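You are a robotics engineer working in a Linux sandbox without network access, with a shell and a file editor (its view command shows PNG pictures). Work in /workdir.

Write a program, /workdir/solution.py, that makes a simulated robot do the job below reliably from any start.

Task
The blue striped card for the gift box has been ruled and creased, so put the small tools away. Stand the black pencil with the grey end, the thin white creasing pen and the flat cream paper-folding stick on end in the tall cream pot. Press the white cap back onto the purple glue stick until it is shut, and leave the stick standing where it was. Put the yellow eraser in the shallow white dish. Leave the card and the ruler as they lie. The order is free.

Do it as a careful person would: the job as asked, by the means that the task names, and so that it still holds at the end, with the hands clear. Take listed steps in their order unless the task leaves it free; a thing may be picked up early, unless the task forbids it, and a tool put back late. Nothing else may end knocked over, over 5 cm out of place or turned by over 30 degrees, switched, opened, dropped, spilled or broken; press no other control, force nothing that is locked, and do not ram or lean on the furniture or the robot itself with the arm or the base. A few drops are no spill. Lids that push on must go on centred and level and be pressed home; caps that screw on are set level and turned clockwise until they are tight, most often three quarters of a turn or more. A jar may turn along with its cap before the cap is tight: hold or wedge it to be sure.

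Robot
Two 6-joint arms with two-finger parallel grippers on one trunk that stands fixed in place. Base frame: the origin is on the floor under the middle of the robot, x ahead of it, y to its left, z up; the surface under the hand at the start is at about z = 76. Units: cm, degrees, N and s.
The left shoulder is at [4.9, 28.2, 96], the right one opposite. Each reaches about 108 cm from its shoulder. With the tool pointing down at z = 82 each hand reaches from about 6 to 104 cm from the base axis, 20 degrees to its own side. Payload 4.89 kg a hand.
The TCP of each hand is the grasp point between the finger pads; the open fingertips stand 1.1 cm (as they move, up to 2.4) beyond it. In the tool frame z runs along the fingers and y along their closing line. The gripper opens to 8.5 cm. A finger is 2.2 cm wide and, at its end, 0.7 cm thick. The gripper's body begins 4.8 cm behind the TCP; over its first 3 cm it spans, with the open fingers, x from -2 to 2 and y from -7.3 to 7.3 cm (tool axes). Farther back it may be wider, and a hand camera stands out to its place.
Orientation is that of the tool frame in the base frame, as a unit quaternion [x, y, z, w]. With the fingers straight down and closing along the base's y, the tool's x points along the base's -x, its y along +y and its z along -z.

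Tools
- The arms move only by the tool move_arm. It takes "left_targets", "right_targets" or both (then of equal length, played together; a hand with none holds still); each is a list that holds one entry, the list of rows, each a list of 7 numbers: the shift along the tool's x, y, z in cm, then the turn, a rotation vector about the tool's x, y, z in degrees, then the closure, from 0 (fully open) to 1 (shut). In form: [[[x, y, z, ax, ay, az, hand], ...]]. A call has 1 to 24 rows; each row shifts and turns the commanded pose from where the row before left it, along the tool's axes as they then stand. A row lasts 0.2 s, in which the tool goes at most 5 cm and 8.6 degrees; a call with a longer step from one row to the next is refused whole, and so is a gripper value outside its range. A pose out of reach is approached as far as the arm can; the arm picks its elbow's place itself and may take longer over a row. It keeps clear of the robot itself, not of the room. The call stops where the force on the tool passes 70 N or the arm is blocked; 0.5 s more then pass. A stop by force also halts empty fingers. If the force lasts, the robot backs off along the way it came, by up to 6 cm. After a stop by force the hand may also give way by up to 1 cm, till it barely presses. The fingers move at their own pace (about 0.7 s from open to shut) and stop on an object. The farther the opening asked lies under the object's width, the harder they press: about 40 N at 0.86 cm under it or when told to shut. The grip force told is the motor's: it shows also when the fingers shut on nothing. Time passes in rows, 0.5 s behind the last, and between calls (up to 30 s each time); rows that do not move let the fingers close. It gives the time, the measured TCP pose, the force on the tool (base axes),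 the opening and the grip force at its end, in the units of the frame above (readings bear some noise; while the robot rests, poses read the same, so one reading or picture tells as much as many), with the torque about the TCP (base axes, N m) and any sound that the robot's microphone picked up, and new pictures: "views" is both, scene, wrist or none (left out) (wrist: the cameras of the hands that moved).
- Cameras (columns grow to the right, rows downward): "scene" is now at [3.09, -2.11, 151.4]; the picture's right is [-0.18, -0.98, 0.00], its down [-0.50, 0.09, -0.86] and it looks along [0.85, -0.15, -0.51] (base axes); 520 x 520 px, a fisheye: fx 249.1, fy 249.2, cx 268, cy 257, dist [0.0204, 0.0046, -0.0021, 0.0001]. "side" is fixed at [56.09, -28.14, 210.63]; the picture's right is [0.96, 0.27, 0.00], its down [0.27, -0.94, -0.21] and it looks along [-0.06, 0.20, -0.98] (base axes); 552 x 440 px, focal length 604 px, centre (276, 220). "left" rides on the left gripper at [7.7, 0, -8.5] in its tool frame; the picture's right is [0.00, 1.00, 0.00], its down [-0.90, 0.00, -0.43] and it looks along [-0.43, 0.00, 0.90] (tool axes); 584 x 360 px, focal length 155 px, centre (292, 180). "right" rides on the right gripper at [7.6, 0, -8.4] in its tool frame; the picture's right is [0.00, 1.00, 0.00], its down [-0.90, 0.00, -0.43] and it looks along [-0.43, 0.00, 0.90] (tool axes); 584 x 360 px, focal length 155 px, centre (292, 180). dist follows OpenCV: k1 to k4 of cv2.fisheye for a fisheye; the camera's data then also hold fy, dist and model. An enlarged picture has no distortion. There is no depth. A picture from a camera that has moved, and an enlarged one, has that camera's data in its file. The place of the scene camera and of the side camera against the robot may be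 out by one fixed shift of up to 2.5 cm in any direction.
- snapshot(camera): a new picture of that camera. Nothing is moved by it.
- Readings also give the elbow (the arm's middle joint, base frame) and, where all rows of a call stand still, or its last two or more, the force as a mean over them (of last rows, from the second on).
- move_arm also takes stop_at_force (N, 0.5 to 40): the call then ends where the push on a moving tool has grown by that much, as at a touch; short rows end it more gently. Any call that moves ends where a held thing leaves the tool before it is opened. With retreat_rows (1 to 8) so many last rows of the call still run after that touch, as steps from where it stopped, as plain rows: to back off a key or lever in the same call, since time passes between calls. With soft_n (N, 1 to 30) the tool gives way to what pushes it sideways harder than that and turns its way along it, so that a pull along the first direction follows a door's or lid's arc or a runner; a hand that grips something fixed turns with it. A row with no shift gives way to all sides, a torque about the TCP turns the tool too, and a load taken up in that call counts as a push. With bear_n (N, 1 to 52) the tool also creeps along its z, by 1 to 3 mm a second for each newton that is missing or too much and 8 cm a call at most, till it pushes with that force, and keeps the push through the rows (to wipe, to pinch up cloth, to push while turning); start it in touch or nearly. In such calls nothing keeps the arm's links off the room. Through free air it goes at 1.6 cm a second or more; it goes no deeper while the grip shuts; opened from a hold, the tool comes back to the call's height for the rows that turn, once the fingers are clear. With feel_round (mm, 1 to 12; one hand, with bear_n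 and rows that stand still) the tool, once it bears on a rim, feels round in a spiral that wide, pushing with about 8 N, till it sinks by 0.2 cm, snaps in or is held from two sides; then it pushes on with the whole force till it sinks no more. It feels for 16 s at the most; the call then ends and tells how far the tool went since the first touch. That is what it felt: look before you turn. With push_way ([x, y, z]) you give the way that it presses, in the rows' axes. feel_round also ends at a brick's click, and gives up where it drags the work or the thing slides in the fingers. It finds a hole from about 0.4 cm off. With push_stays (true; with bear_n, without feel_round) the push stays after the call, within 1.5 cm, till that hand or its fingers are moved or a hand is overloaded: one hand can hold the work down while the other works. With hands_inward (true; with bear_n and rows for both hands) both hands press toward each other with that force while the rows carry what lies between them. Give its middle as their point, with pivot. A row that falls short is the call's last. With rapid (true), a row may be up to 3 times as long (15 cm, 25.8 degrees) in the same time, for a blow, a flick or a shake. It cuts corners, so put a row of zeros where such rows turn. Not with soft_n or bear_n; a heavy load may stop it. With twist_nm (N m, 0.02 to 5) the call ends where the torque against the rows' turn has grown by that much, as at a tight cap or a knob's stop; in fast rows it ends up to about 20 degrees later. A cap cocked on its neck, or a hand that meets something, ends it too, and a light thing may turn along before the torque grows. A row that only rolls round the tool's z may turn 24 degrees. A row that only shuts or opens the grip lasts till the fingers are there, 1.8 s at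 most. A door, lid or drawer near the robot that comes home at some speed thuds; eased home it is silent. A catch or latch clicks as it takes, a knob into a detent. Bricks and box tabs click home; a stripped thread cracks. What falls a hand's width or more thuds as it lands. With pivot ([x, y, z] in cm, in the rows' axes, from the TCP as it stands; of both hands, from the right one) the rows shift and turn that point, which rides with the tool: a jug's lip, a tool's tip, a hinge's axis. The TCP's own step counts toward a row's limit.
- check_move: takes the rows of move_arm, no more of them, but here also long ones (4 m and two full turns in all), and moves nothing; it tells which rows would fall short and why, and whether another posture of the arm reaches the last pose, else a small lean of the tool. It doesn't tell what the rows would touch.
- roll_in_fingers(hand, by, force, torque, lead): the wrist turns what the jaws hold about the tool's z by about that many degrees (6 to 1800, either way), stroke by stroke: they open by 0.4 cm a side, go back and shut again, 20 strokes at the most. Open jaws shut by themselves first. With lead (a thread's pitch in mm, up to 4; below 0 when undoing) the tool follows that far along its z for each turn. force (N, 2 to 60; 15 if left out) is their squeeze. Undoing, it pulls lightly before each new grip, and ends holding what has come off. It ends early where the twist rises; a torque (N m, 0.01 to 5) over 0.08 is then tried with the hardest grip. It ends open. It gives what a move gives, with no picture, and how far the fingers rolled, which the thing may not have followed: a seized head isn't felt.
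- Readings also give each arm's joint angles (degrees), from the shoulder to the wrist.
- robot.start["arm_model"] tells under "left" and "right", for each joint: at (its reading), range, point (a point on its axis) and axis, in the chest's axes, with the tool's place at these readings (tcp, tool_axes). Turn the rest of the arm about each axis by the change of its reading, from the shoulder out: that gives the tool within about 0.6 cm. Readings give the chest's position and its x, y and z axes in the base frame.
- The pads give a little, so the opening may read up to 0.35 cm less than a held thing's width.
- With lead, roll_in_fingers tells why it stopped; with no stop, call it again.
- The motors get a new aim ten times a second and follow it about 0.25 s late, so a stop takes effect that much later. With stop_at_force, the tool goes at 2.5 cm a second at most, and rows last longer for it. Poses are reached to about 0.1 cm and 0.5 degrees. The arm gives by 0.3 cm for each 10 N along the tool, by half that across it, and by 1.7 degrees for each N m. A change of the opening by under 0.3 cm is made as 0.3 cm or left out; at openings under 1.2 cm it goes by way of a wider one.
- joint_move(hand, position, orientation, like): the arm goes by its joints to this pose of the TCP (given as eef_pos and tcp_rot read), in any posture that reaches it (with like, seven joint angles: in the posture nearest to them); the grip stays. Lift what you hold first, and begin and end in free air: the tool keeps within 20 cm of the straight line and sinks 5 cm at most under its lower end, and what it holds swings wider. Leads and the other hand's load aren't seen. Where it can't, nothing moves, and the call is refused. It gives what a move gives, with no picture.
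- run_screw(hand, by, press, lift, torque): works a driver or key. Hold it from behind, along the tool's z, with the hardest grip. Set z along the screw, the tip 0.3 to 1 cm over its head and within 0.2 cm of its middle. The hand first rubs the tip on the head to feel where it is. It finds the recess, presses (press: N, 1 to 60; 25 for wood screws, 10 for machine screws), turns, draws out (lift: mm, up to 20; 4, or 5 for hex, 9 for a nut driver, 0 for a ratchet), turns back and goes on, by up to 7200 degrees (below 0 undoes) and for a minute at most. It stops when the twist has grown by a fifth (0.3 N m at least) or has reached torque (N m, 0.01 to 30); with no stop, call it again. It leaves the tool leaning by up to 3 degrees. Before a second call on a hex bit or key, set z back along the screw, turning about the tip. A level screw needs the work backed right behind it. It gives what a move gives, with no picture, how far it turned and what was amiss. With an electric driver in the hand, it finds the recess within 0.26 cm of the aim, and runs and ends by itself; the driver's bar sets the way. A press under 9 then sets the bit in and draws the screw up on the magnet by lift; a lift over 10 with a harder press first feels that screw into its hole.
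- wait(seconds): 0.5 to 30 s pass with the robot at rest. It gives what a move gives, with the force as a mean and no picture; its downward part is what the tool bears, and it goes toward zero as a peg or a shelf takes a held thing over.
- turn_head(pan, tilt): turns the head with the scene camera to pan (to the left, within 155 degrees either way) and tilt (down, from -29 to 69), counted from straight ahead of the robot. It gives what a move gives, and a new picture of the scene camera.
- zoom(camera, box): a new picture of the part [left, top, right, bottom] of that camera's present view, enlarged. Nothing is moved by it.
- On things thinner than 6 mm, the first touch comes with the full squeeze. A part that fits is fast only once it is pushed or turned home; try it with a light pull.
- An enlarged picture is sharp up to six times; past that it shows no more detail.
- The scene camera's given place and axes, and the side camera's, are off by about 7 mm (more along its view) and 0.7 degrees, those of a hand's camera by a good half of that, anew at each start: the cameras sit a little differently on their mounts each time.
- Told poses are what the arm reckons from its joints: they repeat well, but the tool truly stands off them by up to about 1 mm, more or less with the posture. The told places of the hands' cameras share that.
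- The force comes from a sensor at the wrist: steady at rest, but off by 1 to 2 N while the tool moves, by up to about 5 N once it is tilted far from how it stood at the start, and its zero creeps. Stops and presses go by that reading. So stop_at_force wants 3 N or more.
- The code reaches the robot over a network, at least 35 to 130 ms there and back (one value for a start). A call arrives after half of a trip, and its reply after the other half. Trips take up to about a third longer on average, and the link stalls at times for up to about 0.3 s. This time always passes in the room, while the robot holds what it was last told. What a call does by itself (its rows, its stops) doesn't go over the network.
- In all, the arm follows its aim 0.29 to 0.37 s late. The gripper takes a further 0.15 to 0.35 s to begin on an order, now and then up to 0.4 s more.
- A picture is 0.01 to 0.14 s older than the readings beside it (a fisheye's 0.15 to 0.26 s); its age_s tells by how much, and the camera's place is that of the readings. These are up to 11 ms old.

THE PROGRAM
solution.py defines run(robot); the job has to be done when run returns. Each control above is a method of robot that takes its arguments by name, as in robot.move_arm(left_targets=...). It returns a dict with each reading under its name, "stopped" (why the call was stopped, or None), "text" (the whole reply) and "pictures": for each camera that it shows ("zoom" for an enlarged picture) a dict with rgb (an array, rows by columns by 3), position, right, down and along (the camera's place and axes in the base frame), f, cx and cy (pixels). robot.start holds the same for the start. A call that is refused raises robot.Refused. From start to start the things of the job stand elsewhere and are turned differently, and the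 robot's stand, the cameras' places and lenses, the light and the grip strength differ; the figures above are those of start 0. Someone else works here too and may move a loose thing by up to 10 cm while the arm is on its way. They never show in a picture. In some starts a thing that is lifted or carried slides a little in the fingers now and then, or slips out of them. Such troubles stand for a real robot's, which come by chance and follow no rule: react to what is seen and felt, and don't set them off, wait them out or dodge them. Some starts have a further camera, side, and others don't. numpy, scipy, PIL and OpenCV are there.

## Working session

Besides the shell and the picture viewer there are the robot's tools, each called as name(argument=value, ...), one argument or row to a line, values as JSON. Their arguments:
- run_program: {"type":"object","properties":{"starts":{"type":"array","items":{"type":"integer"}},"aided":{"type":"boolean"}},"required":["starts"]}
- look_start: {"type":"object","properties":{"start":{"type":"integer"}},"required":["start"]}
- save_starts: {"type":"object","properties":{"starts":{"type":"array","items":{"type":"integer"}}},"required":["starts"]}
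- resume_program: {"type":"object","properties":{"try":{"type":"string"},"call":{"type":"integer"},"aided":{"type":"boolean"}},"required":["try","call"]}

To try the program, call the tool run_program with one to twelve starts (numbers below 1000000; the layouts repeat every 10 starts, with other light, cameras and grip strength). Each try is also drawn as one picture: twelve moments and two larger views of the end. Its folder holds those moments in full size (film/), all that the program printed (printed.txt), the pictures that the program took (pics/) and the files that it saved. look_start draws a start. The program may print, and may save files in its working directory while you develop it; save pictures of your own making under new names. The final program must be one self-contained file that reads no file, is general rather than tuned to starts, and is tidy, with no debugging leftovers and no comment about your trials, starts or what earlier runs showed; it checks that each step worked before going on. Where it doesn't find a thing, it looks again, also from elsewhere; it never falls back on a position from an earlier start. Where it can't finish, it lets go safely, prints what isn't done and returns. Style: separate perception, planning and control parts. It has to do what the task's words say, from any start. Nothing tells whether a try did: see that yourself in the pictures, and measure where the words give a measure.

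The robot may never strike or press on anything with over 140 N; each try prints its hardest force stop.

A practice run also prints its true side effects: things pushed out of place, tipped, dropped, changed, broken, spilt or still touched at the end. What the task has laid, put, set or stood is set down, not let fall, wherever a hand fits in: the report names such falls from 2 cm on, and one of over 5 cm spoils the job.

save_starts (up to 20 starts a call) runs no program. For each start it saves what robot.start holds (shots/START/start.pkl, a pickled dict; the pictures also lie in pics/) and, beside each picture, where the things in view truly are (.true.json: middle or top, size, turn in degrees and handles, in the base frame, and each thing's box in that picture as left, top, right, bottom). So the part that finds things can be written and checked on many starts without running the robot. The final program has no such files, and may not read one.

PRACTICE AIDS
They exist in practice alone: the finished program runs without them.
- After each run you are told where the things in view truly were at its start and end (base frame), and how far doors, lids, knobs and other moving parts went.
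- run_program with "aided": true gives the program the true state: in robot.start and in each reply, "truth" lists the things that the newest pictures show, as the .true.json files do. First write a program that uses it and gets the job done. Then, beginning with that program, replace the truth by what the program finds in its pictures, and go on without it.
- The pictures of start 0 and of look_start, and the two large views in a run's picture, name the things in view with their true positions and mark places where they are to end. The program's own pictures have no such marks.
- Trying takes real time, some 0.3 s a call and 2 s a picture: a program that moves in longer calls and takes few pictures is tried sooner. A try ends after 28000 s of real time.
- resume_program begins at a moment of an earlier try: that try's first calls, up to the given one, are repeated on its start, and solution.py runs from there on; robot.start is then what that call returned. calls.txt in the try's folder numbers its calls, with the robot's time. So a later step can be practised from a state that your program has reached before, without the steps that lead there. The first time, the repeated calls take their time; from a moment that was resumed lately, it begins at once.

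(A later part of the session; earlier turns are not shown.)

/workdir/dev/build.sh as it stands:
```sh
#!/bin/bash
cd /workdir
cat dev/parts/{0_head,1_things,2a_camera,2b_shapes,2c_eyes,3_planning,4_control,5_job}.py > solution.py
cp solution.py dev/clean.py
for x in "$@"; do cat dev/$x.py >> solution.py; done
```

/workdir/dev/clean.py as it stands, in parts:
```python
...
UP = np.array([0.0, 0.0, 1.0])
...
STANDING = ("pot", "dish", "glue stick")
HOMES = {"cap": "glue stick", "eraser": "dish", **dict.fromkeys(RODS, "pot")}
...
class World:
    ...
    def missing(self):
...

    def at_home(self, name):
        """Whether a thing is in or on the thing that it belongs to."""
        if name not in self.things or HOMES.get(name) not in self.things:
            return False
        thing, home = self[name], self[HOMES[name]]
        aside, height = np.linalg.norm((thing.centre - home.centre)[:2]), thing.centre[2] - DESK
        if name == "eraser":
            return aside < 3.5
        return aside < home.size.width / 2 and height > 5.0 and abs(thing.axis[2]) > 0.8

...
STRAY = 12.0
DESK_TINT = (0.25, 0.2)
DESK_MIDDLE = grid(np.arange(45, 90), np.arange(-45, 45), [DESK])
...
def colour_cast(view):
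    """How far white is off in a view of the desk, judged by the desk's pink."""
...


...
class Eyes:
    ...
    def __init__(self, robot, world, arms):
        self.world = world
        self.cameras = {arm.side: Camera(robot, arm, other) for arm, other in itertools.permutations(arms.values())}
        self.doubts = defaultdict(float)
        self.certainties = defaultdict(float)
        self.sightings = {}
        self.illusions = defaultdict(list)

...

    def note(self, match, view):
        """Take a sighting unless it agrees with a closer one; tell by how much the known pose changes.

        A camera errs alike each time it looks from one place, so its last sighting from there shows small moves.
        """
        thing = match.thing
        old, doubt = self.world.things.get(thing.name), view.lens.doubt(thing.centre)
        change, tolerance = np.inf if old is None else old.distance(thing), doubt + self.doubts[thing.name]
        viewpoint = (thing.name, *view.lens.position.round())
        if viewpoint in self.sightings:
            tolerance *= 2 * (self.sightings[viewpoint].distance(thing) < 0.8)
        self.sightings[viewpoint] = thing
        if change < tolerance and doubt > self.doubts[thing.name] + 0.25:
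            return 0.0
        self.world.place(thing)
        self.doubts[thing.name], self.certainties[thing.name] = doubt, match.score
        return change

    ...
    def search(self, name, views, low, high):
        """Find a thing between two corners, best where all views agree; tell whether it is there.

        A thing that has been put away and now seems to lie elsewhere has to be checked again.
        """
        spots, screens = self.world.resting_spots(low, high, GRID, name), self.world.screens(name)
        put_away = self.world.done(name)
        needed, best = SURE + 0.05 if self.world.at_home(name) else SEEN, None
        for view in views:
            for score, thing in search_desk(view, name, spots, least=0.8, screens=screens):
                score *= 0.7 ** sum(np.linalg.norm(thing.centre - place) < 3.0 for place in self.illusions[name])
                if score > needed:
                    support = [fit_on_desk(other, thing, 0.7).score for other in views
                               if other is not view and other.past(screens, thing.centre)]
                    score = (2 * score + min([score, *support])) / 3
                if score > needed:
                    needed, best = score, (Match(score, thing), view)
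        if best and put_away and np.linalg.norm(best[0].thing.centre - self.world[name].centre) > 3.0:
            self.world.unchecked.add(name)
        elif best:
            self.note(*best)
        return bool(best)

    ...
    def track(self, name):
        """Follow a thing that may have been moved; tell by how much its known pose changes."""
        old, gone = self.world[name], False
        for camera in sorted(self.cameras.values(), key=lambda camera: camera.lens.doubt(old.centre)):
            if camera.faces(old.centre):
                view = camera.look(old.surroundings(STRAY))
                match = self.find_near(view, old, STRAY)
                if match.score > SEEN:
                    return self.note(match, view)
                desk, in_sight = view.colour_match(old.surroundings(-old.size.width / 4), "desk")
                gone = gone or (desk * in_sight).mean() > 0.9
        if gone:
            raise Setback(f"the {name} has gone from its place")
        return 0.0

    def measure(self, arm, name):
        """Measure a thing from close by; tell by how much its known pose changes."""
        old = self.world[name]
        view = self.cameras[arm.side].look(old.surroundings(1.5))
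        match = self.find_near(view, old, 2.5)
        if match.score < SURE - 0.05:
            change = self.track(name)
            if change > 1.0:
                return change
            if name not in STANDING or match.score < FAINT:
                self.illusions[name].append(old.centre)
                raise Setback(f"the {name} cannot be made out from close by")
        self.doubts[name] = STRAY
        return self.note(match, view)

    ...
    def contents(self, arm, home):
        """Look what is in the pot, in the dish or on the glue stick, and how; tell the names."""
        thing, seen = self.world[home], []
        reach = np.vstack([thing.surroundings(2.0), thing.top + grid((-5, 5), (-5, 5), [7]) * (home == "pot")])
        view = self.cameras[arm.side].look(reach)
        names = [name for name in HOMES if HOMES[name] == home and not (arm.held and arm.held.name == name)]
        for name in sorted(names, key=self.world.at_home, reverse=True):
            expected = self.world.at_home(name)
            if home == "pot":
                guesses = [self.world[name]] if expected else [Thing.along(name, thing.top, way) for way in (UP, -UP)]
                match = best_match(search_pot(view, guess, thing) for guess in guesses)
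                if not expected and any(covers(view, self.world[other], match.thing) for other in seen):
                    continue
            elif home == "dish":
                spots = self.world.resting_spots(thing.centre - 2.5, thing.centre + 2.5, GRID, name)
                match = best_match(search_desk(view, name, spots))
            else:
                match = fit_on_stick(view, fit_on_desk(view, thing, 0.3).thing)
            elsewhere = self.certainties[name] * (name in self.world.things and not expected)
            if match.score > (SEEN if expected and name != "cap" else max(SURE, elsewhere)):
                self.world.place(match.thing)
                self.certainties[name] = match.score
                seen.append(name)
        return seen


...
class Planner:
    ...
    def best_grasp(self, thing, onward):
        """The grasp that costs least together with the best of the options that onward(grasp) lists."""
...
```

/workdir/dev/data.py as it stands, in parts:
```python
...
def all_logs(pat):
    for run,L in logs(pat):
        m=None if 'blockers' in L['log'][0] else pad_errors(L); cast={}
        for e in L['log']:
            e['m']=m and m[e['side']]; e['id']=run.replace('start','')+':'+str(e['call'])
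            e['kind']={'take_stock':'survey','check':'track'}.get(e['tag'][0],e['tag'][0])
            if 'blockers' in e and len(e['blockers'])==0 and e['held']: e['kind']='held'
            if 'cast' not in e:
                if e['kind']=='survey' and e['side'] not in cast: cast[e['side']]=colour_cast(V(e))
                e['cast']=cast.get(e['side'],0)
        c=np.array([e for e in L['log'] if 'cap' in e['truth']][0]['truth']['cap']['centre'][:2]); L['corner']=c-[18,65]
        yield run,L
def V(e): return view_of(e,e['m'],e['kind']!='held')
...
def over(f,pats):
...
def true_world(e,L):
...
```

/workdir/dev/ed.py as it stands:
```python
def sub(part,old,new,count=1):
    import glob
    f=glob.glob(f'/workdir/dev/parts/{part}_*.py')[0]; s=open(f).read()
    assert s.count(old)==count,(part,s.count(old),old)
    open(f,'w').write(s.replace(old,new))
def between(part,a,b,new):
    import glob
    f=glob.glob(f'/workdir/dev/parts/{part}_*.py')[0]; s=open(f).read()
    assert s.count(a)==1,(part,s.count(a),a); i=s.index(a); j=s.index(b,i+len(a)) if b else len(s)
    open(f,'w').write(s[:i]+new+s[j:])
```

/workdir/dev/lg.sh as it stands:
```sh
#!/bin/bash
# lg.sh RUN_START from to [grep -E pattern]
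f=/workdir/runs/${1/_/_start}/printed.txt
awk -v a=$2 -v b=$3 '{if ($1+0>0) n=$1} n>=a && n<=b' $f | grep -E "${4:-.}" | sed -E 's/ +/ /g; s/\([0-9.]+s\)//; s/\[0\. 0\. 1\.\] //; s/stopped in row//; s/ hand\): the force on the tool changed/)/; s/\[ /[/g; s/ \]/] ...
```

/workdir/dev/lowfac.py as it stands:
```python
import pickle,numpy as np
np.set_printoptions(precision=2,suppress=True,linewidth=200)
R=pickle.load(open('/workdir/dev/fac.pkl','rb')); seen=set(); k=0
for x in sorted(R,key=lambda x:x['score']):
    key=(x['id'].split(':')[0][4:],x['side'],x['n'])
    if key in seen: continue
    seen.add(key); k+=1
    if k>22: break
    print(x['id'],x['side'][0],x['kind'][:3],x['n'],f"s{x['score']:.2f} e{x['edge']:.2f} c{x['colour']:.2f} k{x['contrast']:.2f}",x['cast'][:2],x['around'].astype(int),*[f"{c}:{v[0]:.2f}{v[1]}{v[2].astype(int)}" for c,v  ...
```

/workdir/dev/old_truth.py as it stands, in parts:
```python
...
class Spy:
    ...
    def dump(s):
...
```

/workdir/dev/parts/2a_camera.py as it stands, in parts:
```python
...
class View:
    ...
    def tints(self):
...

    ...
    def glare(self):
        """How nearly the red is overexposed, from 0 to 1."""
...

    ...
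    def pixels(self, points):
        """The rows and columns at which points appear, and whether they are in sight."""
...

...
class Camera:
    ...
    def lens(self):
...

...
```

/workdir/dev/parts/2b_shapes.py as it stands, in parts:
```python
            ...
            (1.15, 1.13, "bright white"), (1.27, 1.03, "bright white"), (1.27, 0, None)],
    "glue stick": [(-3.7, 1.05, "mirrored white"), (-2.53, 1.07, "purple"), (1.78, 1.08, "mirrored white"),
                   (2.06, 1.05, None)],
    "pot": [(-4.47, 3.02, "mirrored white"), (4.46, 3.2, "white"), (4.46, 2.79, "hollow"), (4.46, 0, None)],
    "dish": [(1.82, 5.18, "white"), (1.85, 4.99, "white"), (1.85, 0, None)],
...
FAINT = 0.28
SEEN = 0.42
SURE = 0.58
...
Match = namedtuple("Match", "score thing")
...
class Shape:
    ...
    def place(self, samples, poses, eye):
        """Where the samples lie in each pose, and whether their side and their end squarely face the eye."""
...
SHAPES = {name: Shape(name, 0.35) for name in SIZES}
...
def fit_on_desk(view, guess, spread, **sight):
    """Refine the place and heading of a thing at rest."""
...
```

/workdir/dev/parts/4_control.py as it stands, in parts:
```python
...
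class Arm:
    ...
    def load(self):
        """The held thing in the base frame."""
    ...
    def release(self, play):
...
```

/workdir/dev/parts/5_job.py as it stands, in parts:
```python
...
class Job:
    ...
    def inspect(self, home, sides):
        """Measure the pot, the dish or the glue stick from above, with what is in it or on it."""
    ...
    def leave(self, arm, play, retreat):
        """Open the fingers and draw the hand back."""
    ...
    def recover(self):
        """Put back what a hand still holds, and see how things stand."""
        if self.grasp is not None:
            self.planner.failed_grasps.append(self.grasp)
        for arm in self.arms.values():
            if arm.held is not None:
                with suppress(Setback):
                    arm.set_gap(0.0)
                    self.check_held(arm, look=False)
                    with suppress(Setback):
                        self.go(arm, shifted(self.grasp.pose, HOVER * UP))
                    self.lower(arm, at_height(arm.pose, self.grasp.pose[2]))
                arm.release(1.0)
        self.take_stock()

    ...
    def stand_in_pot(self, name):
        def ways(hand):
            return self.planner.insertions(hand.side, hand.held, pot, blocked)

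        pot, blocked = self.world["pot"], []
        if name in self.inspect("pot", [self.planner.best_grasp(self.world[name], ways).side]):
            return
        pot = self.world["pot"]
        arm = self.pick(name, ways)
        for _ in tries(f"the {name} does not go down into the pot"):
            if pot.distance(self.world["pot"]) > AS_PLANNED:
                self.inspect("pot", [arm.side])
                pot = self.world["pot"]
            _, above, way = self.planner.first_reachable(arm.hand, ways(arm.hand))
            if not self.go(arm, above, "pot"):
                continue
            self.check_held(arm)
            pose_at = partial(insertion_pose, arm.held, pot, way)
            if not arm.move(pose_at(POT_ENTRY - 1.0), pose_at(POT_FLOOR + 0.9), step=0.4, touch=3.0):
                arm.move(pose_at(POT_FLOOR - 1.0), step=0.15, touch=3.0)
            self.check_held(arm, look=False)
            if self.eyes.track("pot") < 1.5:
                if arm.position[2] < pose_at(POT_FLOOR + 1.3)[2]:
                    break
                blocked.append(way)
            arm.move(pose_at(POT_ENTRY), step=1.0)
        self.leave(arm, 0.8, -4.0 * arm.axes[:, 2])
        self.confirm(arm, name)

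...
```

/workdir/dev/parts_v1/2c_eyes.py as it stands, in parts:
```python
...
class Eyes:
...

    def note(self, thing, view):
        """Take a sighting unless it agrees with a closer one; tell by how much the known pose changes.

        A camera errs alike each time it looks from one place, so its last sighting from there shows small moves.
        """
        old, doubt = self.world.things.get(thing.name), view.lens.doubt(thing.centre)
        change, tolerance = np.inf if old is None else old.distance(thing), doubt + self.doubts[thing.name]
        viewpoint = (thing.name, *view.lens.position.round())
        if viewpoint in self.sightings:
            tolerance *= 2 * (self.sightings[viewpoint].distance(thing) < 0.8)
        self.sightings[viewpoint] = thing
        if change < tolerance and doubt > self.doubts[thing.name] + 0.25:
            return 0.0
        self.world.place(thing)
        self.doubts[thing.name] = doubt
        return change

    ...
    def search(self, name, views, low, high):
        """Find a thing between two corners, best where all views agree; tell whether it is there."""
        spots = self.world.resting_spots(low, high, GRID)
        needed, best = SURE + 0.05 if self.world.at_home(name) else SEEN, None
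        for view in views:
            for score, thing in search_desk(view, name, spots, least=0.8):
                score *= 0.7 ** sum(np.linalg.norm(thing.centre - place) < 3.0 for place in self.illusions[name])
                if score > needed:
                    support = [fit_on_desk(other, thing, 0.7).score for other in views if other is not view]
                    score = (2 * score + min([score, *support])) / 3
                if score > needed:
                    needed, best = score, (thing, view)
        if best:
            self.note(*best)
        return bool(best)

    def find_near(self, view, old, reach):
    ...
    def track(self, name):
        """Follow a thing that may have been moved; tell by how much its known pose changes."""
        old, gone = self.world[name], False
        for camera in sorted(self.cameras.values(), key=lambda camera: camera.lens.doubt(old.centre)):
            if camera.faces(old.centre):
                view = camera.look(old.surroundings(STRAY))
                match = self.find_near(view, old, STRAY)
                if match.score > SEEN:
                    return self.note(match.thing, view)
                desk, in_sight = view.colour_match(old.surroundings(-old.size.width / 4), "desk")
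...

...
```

View /workdir/dev/a.png

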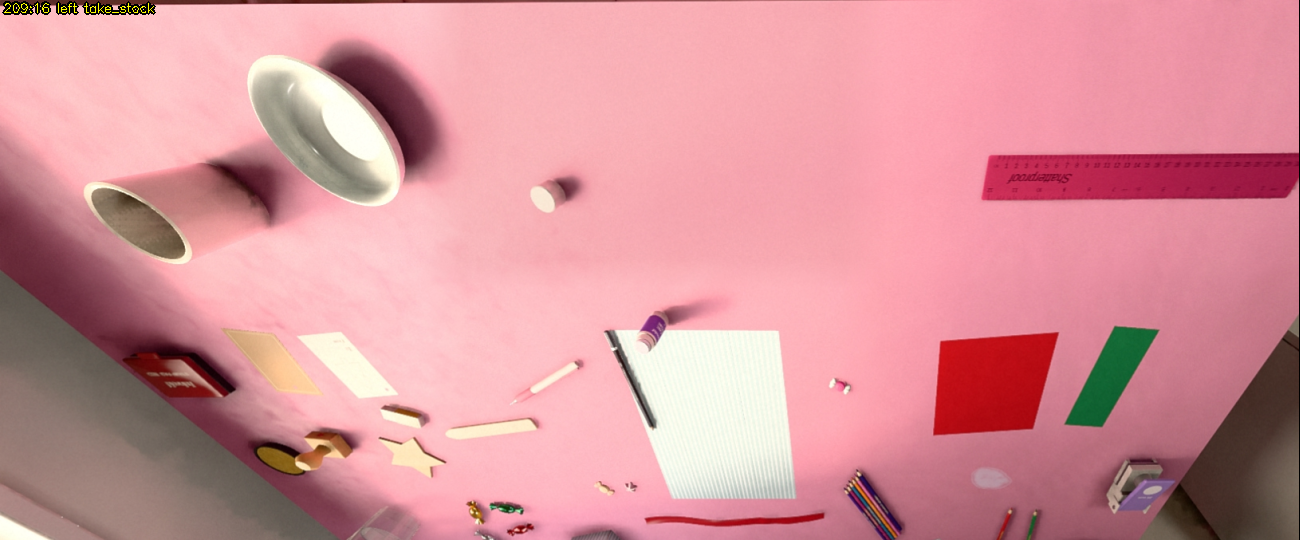

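```bash
cd /workdir/dev && export OMP_NUM_THREADS=1 OPENBLAS_NUM_THREADS=1 && cat > t_cast.py <<'EOF'
from data import *
def f(run,L):
    for e in [e for e in L['log'] if e['kind']=='survey'][:2]:
        v=V(dict(e,cast=0)); w=true_world(e,L); out={}
        r,c,s=v.pixels(DESK_MIDDLE); T=v.tints[r,c]; G=v.glare[r,c,0]; RGB=v.rgb[r,c]
        for n,col in(('glue stick','purple'),('pot','mirrored white'),('dish','white'),('pencil','black'),('cap','glossy white')):
            if n not in w.things: out[n]=np.full(3,np.nan); continue
            t=fit_on_desk(v,w[n],0.4).thing; S=SHAPES[n]; sm=S.patches[col]
            pts,a,b=S.place(sm,t[None],v.lens.position); s=np.where(sm[:,4],b,a); rc=v.pixels(pts[s])[:2]
            ok=v.rgb[rc].max(1)<240
            out[n]=np.median(v.tints[rc][ok],0) if ok.any() else np.full(3,np.nan)
        yield dict(id=e['id'],T=T,G=G,RGB=RGB,out=out,cast=e['cast'])
R=over(f,'014,015,016,017,018,019'); pickle.dump(R,open('cast.pkl','wb'))
EOF
python t_cast.py; python - <<'EOF'
import pickle,numpy as np
np.set_printoptions(precision=2,suppress=True,linewidth=200)
R=pickle.load(open('cast.pkl','rb')); R=list({x['id'][4:]:x for x in R}.values())
for x in sorted(R,key=lambda x:-np.median(x['RGB'][:,0]))[:24]:
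    T,G=x['T'],x['G']; k=(G==0)&(T[:,0]>.12)
    print(x['id'],np.median(x['RGB'],0),f"{k.mean():.2f}",'all',np.median(T,0)[:2],'unclipped',np.median(T[k],0)[:2],'cast',x['cast'][:2],'w',np.array([v[1] for v in x['out'].values()]))
print(np.nanmedian([[v[1]-x['cast'][1] for v in x['out'].values()] for x in R],0))
EOF
```

```text
019_147:16 [254. 196. 207.] 0.03 all [0.14 0.18] unclipped [0.24 0.3 ] cast [-0.03  0.04] w [ 0.01  0.22  0.09 -0.01  0.21]
019_209:16 [253. 184. 192.] 0.11 all [0.16 0.25] unclipped [0.27 0.33] cast [-0.03  0.01] w [0.08 0.39 0.13 0.05 0.35]
014_122:14 [252. 181. 195.] 0.08 all [0.17 0.22] unclipped [0.2  0.25] cast [-0.02  0.04] w [0.02 0.25 0.07 0.07 0.27]
015_122:16 [249. 180. 195.] 0.10 all [0.17 0.23] unclipped [0.21 0.26] cast [-0.02  0.05] w [0.01 0.25 0.08 0.06 0.27]
019_202:22 [248. 166. 188.] 0.13 all [0.24 0.26] unclipped [0.25 0.29] cast [-0.    0.06] w [-0.15  0.25  0.1   0.07  0.26]
014_128:14 [247. 175. 187.] 0.24 all [0.19 0.25] unclipped [0.27 0.27] cast [-0.02  0.07] w [-0.11  0.25  0.11 -0.    0.16]
016_137:16 [245. 173. 222.] 0.19 all [0.27 0.11] unclipped [0.28 0.13] cast [-0.   -0.12] w [-0.23  0.04 -0.09 -0.19 -0.01]
019_202:16 [245. 176. 193.] 0.10 all [0.19 0.23] unclipped [0.21 0.25] cast [-0.01  0.05] w [-0.07  0.18  0.04  0.02  0.19]
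019_205:22 [245. 160. 186.] 0.19 all [0.27 0.26] unclipped [0.27 0.28] cast [0.   0.05] w [-0.14  0.28  0.06  0.05  0.21]
019_209:22 [245. 170. 186.] 0.15 all [0.2  0.26] unclipped [0.27 0.29] cast [-0.02  0.03] w [-0.08   nan  0.1   0.09  0.24]
014_122:20 [244. 168. 181.] 0.14 all [0.21 0.27] unclipped [0.24 0.29] cast [-0.01  0.08] w [-0.09  0.24  0.09  0.07  0.28]
019_201:16 [244. 181. 203.] 0.23 all [0.18 0.19] unclipped [0.27 0.22] cast [-0.01  0.02] w [-0.25  0.18  0.04 -0.05  0.13]
015_122:22 [241. 165. 179.] 0.27 all [0.21 0.27] unclipped [0.23 0.28] cast [-0.01  0.08] w [-0.14  0.24  0.09  0.07  0.28]
018_148:22 [239. 166. 191.] 0.32 all [0.25 0.25] unclipped [0.29 0.27] cast [0.   0.05] w [-0.18  0.33  0.1   0.08  0.21]
016_136:22 [237. 174. 210.] 0.21 all [0.24 0.12] unclipped [0.27 0.15] cast [-0.   -0.08] w [-0.34  0.05 -0.08 -0.36  0.04]
019_147:22 [235. 164. 179.] 0.34 all [0.2  0.26] unclipped [0.21 0.25] cast [-0.01  0.07] w [-0.09  0.3   0.11  0.    0.25]
017_144:16 [234. 158. 177.] 0.35 all [0.23 0.27] unclipped [0.24 0.28] cast [-0.01  0.07] w [-0.18  0.21  0.08 -0.01  0.17]
019_201:22 [234. 162. 190.] 0.35 all [0.23 0.21] unclipped [0.26 0.22] cast [-0.01 -0.  ] w [-0.12  0.23  0.06 -0.1   0.18]
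019_205:16 [231. 168. 196.] 0.39 all [0.21 0.16] unclipped [0.24 0.18] cast [-0.01 -0.03] w [-0.1   0.2  -0.02 -0.13  0.14]
018_148:16 [229. 157. 176.] 0.42 all [0.24 0.27] unclipped [0.28 0.28] cast [-0.    0.07] w [-0.07  0.26  0.11  0.01  0.2 ]
014_123:14 [226. 152. 176.] 0.42 all [0.25 0.24] unclipped [0.28 0.24] cast [0.   0.03] w [-0.14  0.21  0.06 -0.01  0.16]
019_200:16 [226. 159. 189.] 0.49 all [0.24 0.18] unclipped [0.26 0.19] cast [-0.   -0.02] w [-0.27  0.16 -0.01 -0.09  0.11]
014_123:20 [225.  157.  187.5] 0.46 all [0.26 0.17] unclipped [0.28 0.18] cast [ 0.   -0.03] w [-0.16  0.19  0.01 -0.01  0.14]
014_125:20 [225.  140.  155.5] 0.45 all [0.28 0.37] unclipped [0.28 0.38] cast [0.01 0.16] w [-0.03  0.38  0.18  0.2   0.34]
[-0.19  0.19  0.01 -0.07  0.15]
```

```bash
cd /workdir/dev && export OMP_NUM_THREADS=1 OPENBLAS_NUM_THREADS=1 && python - <<'EOF'
import pickle,numpy as np
np.set_printoptions(precision=3,suppress=True,linewidth=200)
R=pickle.load(open('cast.pkl','rb')); R=list({x['id'][4:]:x for x in R}.values())
A=[];B=[];W=[];P=[];cl=[]
for x in R:
    T,G=x['T'],x['G']; fl=G+(T[:,0]<.12); A.append(np.median(T,0)[:2]); B.append(np.median(T[fl<=np.percentile(fl,3)],0)[:2]); W.append([v[1] for v in x['out'].values()]); P.append([v[0] for v in x['out'].values()]); cl.append(np.median(G)>0)
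A,B,W,P,cl=map(np.array,(A,B,W,P,cl)); print(len(A),'shift',np.median((B-A)[~cl],0))
for nm,X in(('old',A),('new',B)):
    c=.95*X[:,1]-.25*X[:,0]; print(nm,'resid sd',np.nanstd(W-c[:,None],0),'pink',np.nanstd(P-.25*X[:,:1],0))
EOF
python - <<'EOF'
from ed import *
between('2c','def colour_cast','    return np.array([0.25','''def colour_cast(view):
    """How far white is off in a view of the desk, judged by the desk's pink where that is least overexposed."""
    row, column, _ = view.pixels(DESK_MIDDLE)
    tints = view.tints[row, column, :2]
    flaws = view.glare[row, column, 0] + (tints[:, 0] < DESK_TINT[0] / 2)
    pinkness, warmth = np.median(tints[flaws <= np.percentile(flaws, 3)], axis=0) - DESK_TINT
''')
EOF
```

```text
70 shift [0.008 0.005]
old resid sd [0.068 0.039 0.024 0.076 0.041] pink [0.125 0.036 0.011 0.03  0.044]
new resid sd [0.062 0.038 0.023 0.074 0.037] pink [0.125 0.034 0.012 0.03  0.042]
```

```bash
cd /workdir/dev && export OMP_NUM_THREADS=1 OPENBLAS_NUM_THREADS=1 && python - <<'EOF'
from ed import *
sub('2c','DESK_TINT = (0.25, 0.2)','DESK_TINT = (0.26, 0.205)')
sub('2b','''"pot": [(-4.47, 3.02, "mirrored white")''','''"pot": [(-4.47, 3.02, "glossy white")''')
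sub('2b','''[(-3.7, 1.05, "mirrored white"), (-2.53, 1.07, "purple"), (1.78, 1.08, "mirrored white"),
                   (2.06, 1.05, None)],''','''[(-3.7, 1.05, "glossy white"), (-2.53, 1.07, "purple"), (1.78, 1.08, "glossy white"),
                   (2.06, 1.05, None)],''')
s=open('data.py').read()
s=s.replace("""            if 'cast' not in e:
                if e['kind']=='survey' and e['side'] not in cast: cast[e['side']]=colour_cast(V(e))
""","""            if 1:
                if e['kind']=='survey' and e['side'] not in cast: cast[e['side']]=colour_cast(V(dict(e,cast=0)))
""")
open('data.py','w').write(s)
EOF
python fac.py 014,015,016,019 | grep -v track; python lowfac.py | head -14; ./lg.sh 019_207 25 60 "."; ./lg.sh 019_215 16 22 "pen "
```

```text
survey pencil 66 score [0.59 0.64 0.78] edge [0.6  0.72 0.83] colour [0.83 0.84 0.95] con 1.00
survey pen 62 score [0.37 0.47 0.68] edge [0.5  0.55 0.72] colour [0.68 0.83 0.95] con 0.98
survey folding stick 66 score [0.55 0.58 0.7 ] edge [0.57 0.62 0.73] colour [0.82 0.88 0.98] con 1.00
survey eraser 62 score [0.38 0.5  0.66] edge [0.54 0.61 0.67] colour [0.7  0.79 0.99] con 1.00
survey cap 58 score [0.64 0.65 0.77] edge [0.64 0.65 0.77] colour [0.93 0.99 1.  ] con 1.00
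survey glue stick 66 score [0.63 0.65 0.75] edge [0.64 0.68 0.77] colour [0.89 0.92 0.98] con 1.00
survey pot 66 score [0.56 0.6  0.85] edge [0.56 0.6  0.86] colour [0.85 0.97 1.  ] con 1.00
survey dish 66 score [0.59 0.63 0.74] edge [0.64 0.69 0.75] colour [0.77 0.9  0.99] con 1.00
measure pencil 37 score [0.62 0.63 0.84] edge [0.66 0.73 0.89] colour [0.72 0.83 0.95] con 1.00
measure pen 34 score [0.62 0.66 0.88] edge [0.78 0.79 0.88] colour [0.88 0.97 1.  ] con 0.81
measure folding stick 36 score [0.71 0.76 0.81] edge [0.73 0.77 0.82] colour [0.94 0.96 0.99] con 1.00
measure eraser 33 score [0.72 0.75 0.81] edge [0.74 0.76 0.82] colour [0.96 0.96 0.99] con 1.00
measure cap 33 score [0.67 0.79 0.84] edge [0.78 0.79 0.84] colour [0.87 0.98 1.  ] con 1.00
measure glue stick 35 score [0.78 0.79 0.88] edge [0.84 0.86 0.9 ] colour [0.87 0.89 0.98] con 1.00
measure pot 72 score [0.39 0.57 0.78] edge [0.51 0.74 0.87] colour [0.62 0.75 0.88] con 1.00
measure dish 2 score [0.73 0.73 0.74] edge [0.91 0.91 0.92] colour [0.78 0.78 0.8 ] con 1.00
014_121:28 r tra glue stick s0.16 e0.67 c0.23 k1.00 [0.   0.03] [165 108 125] purple:0.00[0.03 0.12 0.07][203 177 171]
014_127:192 l tra dish s0.21 e0.41 c0.51 k1.00 [ 0.   -0.05] [122 104 103] white:0.45[0.01 0.15 0.01][116 107 100]
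019_147:151 r tra pot s0.30 e0.55 c0.55 k1.00 [-0.01  0.05] [243 165 173] hollow:0.09[0.11 0.34 0.54][244 175 156]
014_122:401 r tra glue stick s0.30 e0.58 c0.52 k1.00 [-0.01  0.08] [206 150 163] purple:0.38[ 0.22 -0.07  0.18][207 144 197]
019_206:45 r tra pot s0.32 e0.65 c0.50 k1.00 [ 0.   -0.09] [190 141 176] white:0.50[ 0.15  0.15 -0.  ][125 121 125] hollow:0.07[0.   0.1  0.25][136 136 136]
019_147:262 r tra dish s0.34 e0.53 c0.63 k1.00 [-0.01  0.05] [132  80  98] white:0.59[-0.01  0.09  0.05][125 118  99]
019_201:101 r tra dish s0.34 e0.34 c1.00 k1.00 [0.   0.01] [144 107 115]
019_201:25 r tra glue stick s0.36 e0.78 c0.46 k1.00 [0.   0.01] [183 118 140] purple:0.27[ 0.27  0.04 -0.19][113  65 113]
016_136:45 r tra pot s0.36 e0.64 c0.56 k1.00 [ 0.   -0.06] [225 176 203] white:0.50[ 0.13  0.05 -0.07][133 123 126] hollow:0.16[0.   0.14 0.2 ][156 146 140]
016_130:16 l sur pen s0.37 e0.55 c0.68 k1.00 [ 0.01 -0.04] [208 134 171] white:0.51[0.08 0.09 0.03][209 163 187]
019_209:16 l sur eraser s0.38 e0.54 c0.70 k1.00 [0.   0.12] [253 195 198]
014_126:43 r tra pot s0.38 e0.64 c0.60 k1.00 [ 0.   -0.04] [154 116 124] white:0.50[ 0.12  0.17 -0.07][91 82 83] hollow:0.19[-0.01  0.13  0.14][100  97  89]
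019_201:202 r mea pot s0.39 e0.51 c0.76 k1.00 [0.   0.01] [194 139 152]
019_202:119 r tra dish s0.39 e0.62 c0.62 k1.00 [-0.    0.08] [145  88 112] white:0.39[0.02 0.04 0.06][143 131  70]
 25 39.4 find_near -> 0.70 <cap [43.18 5.12 77.25] err [0.18 0.12 0.05]> 
 25 39.4 track cap -> 0.42 
 27 42.6 find_near -> 0.78 <pot [41. -2.78 80.5] err [0.1 -0.08 0.]> 
 27 42.6 track pot -> 0.07 
 28 42.6 find_near -> 0.72 <cap [43.14 5.05 77.25] err [0.14 0.05 0.05]> 
 28 42.6 track cap -> 0.08 
 29 42.6 find_near -> 0.81 <cap [43.1 5.03 77.25] err [0.1 0.03 0.05]> 
 29 42.6 measure right cap -> 0.05 
 34 52.6 fit_in_hand -> 0.77 <cap [43.16 4.96 80.26] [-0. 0.01 1.] err [0.16 0.06 -0.04]> 
 35 52.6 find_near -> 0.84 <pot [40.99 -2.77 80.5] err [0.09 -0.07 0.]> 
 35 52.6 track pot -> 0.01 
 36 52.6 find_near -> 0.00 <dish [41.76 -25.77 77.85] err [-0.64 0.33 -0.05]> 
 36 52.6 track dish -> 0.00 
 37 52.6 find_near -> 0.45 <glue stick [41.59 35.05 79.7] err [0.39 0.35 0.]> 
 37 52.6 track glue stick -> 0.52 
 37 52.6 go right [42.67 34.51 88.1 -30. -0.33] glue stick
 38 57.6 stop:  15 (right hand): the held thing left the tool [42.76 28.82 87.9] [0.4 -0.2 0.3]
Setback with the cap: the right arm stopped:  15 (right hand): the held thing left the tool; the commanded pose is now the measured one.
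 38 57.6 recover 
 39 58.8 HEARD ['heard: thud, thud']
 40 60.5 take_stock 
 55 68.7 desk_corner -> [31. -60.5] 
 55 68.7 best 0.86 <pot [41.37 -2.31 80.5] err [0.47 0.39 0.]> next [0.12]
 55 68.7 best 0.92 <pot [40.92 -2.59 80.5] err [0.02 0.11 0.]> next [0.24]
 55 68.7 search pot [31. -60.5] [104. 60.] -> True 
 55 68.7 best 0.79 <dish [42.95 -25.4 77.85] err [0.55 0.7 -0.05]> next []
 55 68.7 best 0.80 <dish [42.47 -26.07 77.85] err [0.07 0.03 -0.05]> next []
 55 68.7 search dish [31. -60.5] [104. 60.] -> True 
 55 68.7 best 0.54 <glue stick [41.57 35. 79.7] err [0.37 0.3 0.]> next [0.31]
 55 68.7 best 0.78 <glue stick [41.13 34.93 79.7] err [-0.07 0.23 0.]> next [0.14]
 55 68.7 search glue stick [31. -60.5] [104. 60.] -> True 
 55 68.7 best 0.30 <cap [39.69 -27.75 77.13] [-1. -0.07 0.] err(stale) [19.19 -52.75 27.83]> next [0.27]
 55 68.7 best 0.40 <cap [59.51 -29.25 77.13] [-0.06 1. 0.] err(stale) [39.01 -54.25 27.83]> next [0.38]
 55 68.7 search cap [31. -60.5] [104. 60.] -> False 
 55 68.7 best 0.72 <eraser [77.62 -20.65 76.55] [-0.15 0.99 0.] err [0.52 0.65 0.05]> next [0.35]
 55 68.7 best 0.49 <eraser [77.2 -21.12 76.55] [-0.08 1. 0.] err [0.1 0.18 0.05]> next [0.34]
 55 68.7 search eraser [31. -60.5] [104. 60.] -> True 
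 55 68.7 best 0.57 <folding stick [57.82 -22.47 76.3] [0.93 0.36 0.] err [0.72 0.23 0.]> next [0.57]
 55 68.7 best 0.87 <folding stick [57.33 -22.58 76.3] [-0.94 -0.35 0.] err [0.23 0.12 0.]> next [0.72]
 55 68.7 search folding stick [31. -60.5] [104. 60.] -> True 
 55 68.7 best 0.71 <pen [55.28 -5.98 76.5] [0.36 -0.93 0.] err [0.38 0.62 0.]> next [0.24]
 55 68.7 best 0.74 <pen [54.92 -6.4 76.5] [0.36 -0.93 0.] err [0.02 0.2 0.]> next [0.24]
 55 68.7 search pen [31. -60.5] [104. 60.] -> True 
 55 68.7 best 0.63 <pencil [82.26 7.58 76.36] [-0.93 -0.36 0.] err [0.56 0.58 -0.04]> next [0.61]
 55 68.7 best 0.78 <pencil [81.82 7.29 76.36] [-0.92 -0.39 0.] err [0.12 0.29 -0.04]> next [0.61]
 55 68.7 search pencil [31. -60.5] [104. 60.] -> True 
 55 68.7 inspect glue stick
 55 68.7 go right [39.59 35.05 90.7 0. 0.]
 58 106.9 find_near -> 0.91 <glue stick [41.26 34.78 79.7] err [0.06 0.08 0.]> 
 58 106.9 measure right glue stick -> 0.43 
 59 106.9 fit_on_stick -> 0.47 <cap [40.8 34.83 82.97] [-0.37 0.05 0.93] err(stale) [20.3 9.83 33.67]> 
 59 106.9 contents right glue stick -> [] 
 59 106.9 go right [59.37 -35. 99.37 0. 15.]
 22 11.9 best 0.45 <pen [75.41 -36.21 76.5] [0.19 -0.98 0.] err [0.21 -0.01 0.]> next [0.4]
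 22 11.9 best 0.58 <pen [74.58 -35.51 76.5] [0.18 -0.98 0.] err [-0.62 0.69 0.]> next [0.19]
 22 11.9 search pen [35. -65.5] [104. 60.] -> True 
```

```bash
cd /workdir/dev && python - <<'EOF'
from ed import *
sub('2c','''        self.certainties = defaultdict(float)
''','''        self.rivals = {}
''')
sub('2c','''        self.doubts[thing.name], self.certainties[thing.name] = doubt, match.score
''','''        self.doubts[thing.name] = doubt
''')
sub('2c','''    def note(self, match, view):''','''    def note(self, thing, view):''')
sub('2c','''        thing = match.thing
        old, doubt''','''        old, doubt''')
sub('2c','''        if change < tolerance and doubt > self.doubts[thing.name] + 0.25:''','''        if change < tolerance and doubt > self.doubts[thing.name] + 0.25 and thing.name not in self.world.unchecked:''')
sub('2c','return self.note(match, view)','return self.note(match.thing, view)',2)
sub('2c','''                    needed, best = score, (Match(score, thing), view)
        if best and put_away and np.linalg.norm(best[0].thing.centre - self.world[name].centre) > 3.0:
            self.world.unchecked.add(name)
''','''                    needed, best = score, (thing, view)
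        if best and put_away and np.linalg.norm(best[0].centre - self.world[name].centre) > 3.0:
            self.world.unchecked.add(name)
            self.rivals[name] = needed
''')
sub('2c','''has to be checked again.''','''has to show better at its home than there.''')
sub('2c','''            if name not in STANDING or match.score < FAINT:''','''            if match.score < (FAINT if name in STANDING else SEEN):''')
sub('2c','''        names = [name for name in HOMES if HOMES[name] == home and not (arm.held and arm.held.name == name)]
        for name in sorted(names, key=self.world.at_home, reverse=True):
            expected = self.world.at_home(name)
''','''        for name in [*filter(self.world.at_home, HOMES), *self.world.missing()]:
            if HOMES.get(name) != home or arm.held and arm.held.name == name:
                continue
            expected = self.world.at_home(name)
''')
sub('2c','''            elsewhere = self.certainties[name] * (name in self.world.things and not expected)
            if match.score > (SEEN if expected and name != "cap" else max(SURE, elsewhere)):
                self.world.place(match.thing)
                self.certainties[name] = match.score
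''','''            if match.score > self.rivals.pop(name, SEEN if expected and name != "cap" else SURE):
                self.world.place(match.thing)
''')
sub('1','''and height > 5.0 and abs''','''and 5.0 < height < 12.0 and abs''')
sub('5','''                arm.release(1.0)
''','''                self.leave(arm, 1.0, 0.5 * UP)
''')
sub('5','''        if name in self.inspect("pot", [self.planner.best_grasp(self.world[name], ways).side]):
            return
''','''        self.inspect("pot", [self.planner.best_grasp(self.world[name], ways).side])
''')
EOF
./build.sh spy; ./lg.sh 019_206 30 62 "hook|stop|fit_in|measure|find_near.*glue|fit_on"; echo; ./lg.sh 019_215 30 75 "hook|stop|fit_in|measure|find_near.*glue|fit_on"
```

```text
 32 41.5 find_near -> 0.82 <glue stick [37.13 15.16 79.7] err [-0.07 0.26 0.]> 
 34 41.5 measure right cap -> 0.02 
 39 52.0 fit_in_hand -> 0.78 <cap [42.9 5.05 80.2] [0.02 -0. 1.] err [0. 0.05 -0.]> 
 43 52.0 find_near -> 0.79 <glue stick [37.13 15.16 79.7] err [-0.07 0.26 0.]> 
 47 57.9 find_near -> 0.68 <glue stick [37.07 14.88 79.7] err [-0.13 -0.02 0.]> 
 48 57.9 fit_in_hand -> 0.74 <cap [37.96 16.02 86.15] [0.02 -0.02 1.] err [-0.04 0.02 -0.05]> 
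 49 57.9 find_near -> 0.82 <glue stick [37.06 14.93 79.7] err [-0.14 0.03 0.]> 
 49 57.9 measure right glue stick -> 0.05 
 51 63.8 stop:  12 (right hand): the force on the tool change [37.43 15.13 86.63] [-0.1 0. 1.5]
 56 74.3 stop:  8 (right) [37.03 14.85 86.62] [0.2 -0.1 1.]
 57 75.7 stop:  3 (right) [37.04 14.85 86.66] [-0.1 0.1 1.8]
 58 75.7 fit_in_hand -> 0.73 <cap [36.99 14.87 84.58] [0.03 0. 1.] err [-0.01 0.07 -0.12]> 
 58 75.7 hook_cap right -> -0.03 

 30 42.0 find_near -> 0.71 <glue stick [61.26 -2.6 79.7] err [0.16 -0.1 0.]> 
 32 42.0 measure right cap -> 0.03 
 37 52.0 fit_in_hand -> 0.76 <cap [47.96 0.04 80.09] [0.01 0. 1.] err [-0.04 0.04 -0.11]> 
 39 52.0 find_near -> 0.02 <glue stick [60.25 -3.31 79.7] err [-0.85 -0.81 0.]> 
 40 52.0 find_near -> 0.72 <glue stick [61.27 -2.61 79.7] err [0.17 -0.11 0.]> 
 45 58.0 find_near -> 0.73 <glue stick [60.94 -2.54 79.7] err [-0.16 -0.04 0.]> 
 46 58.0 fit_in_hand -> 0.78 <cap [61.85 -1.83 86.18] err [-0.05 -0.03 -0.12]> 
 47 58.0 find_near -> 0.86 <glue stick [60.94 -2.55 79.7] err [-0.16 -0.05 0.]> 
 47 58.0 measure right glue stick -> 0.01 
 49 64.7 stop:  13 (right hand): the force on the tool change [61.24 -2.38 86.66] [0.1 -0.1 0.6]
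 54 76.0 stop:  8 (right) [60.71 -2.68 86.63] [0. 0.1 2.3]
 55 77.5 stop:  2 (right) [60.66 -2.69 86.63] [-0.3 0.3 2.]
 56 77.5 fit_in_hand -> 0.75 <cap [60.79 -2.62 84.51] [0.01 0.01 1.] err [-0.01 -0.02 -0.09]> 
 56 77.5 hook_cap right -> -0.00 
 62 82.2 find_near -> 0.65 <glue stick [60.59 -2.62 79.7] err [-0.21 -0.02 0.]> 
 63 82.2 fit_in_hand -> 0.77 <cap [61.98 -1.95 86.11] [-0.01 0.02 1.] err [-0.02 -0.05 -0.19]> 
 64 82.2 find_near -> 0.84 <glue stick [60.59 -2.64 79.7] err [-0.21 -0.04 0.]> 
 64 82.2 measure right glue stick -> 0.02 
 66 88.7 stop:  12 (right hand): the force on the tool change [60.79 -2.49 86.65] [0.3 -0.1 0.8]
 74 103.0 fit_in_hand -> 0.81 <cap [60.57 -2.68 83.43] [0.02 0.01 1.] err [-0.03 -0.08 -0.17]> 
 74 103.0 hook_cap right -> 1.09 
 75 103.0 find_near -> 0.73 <glue stick [60.48 -2.69 79.7] err [-0.12 0.01 0.]> 
```

```bash
cd /workdir/dev && python - <<'EOF'
from ed import *
sub('2c','''[*filter(self.world.at_home, HOMES), *self.world.missing()]:''','''dict.fromkeys([*filter(self.world.at_home, HOMES), *self.world.unchecked, *self.world.missing()]):''')
EOF
./build.sh spy; python -c "import clean"; awk 'length>120' clean.py
```

```text
            choices += [(cost + abs(pitch) / 10 + 0.7 * self.at_rest(side), side, pose) for cost, pose, _ in options[:6]]
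```

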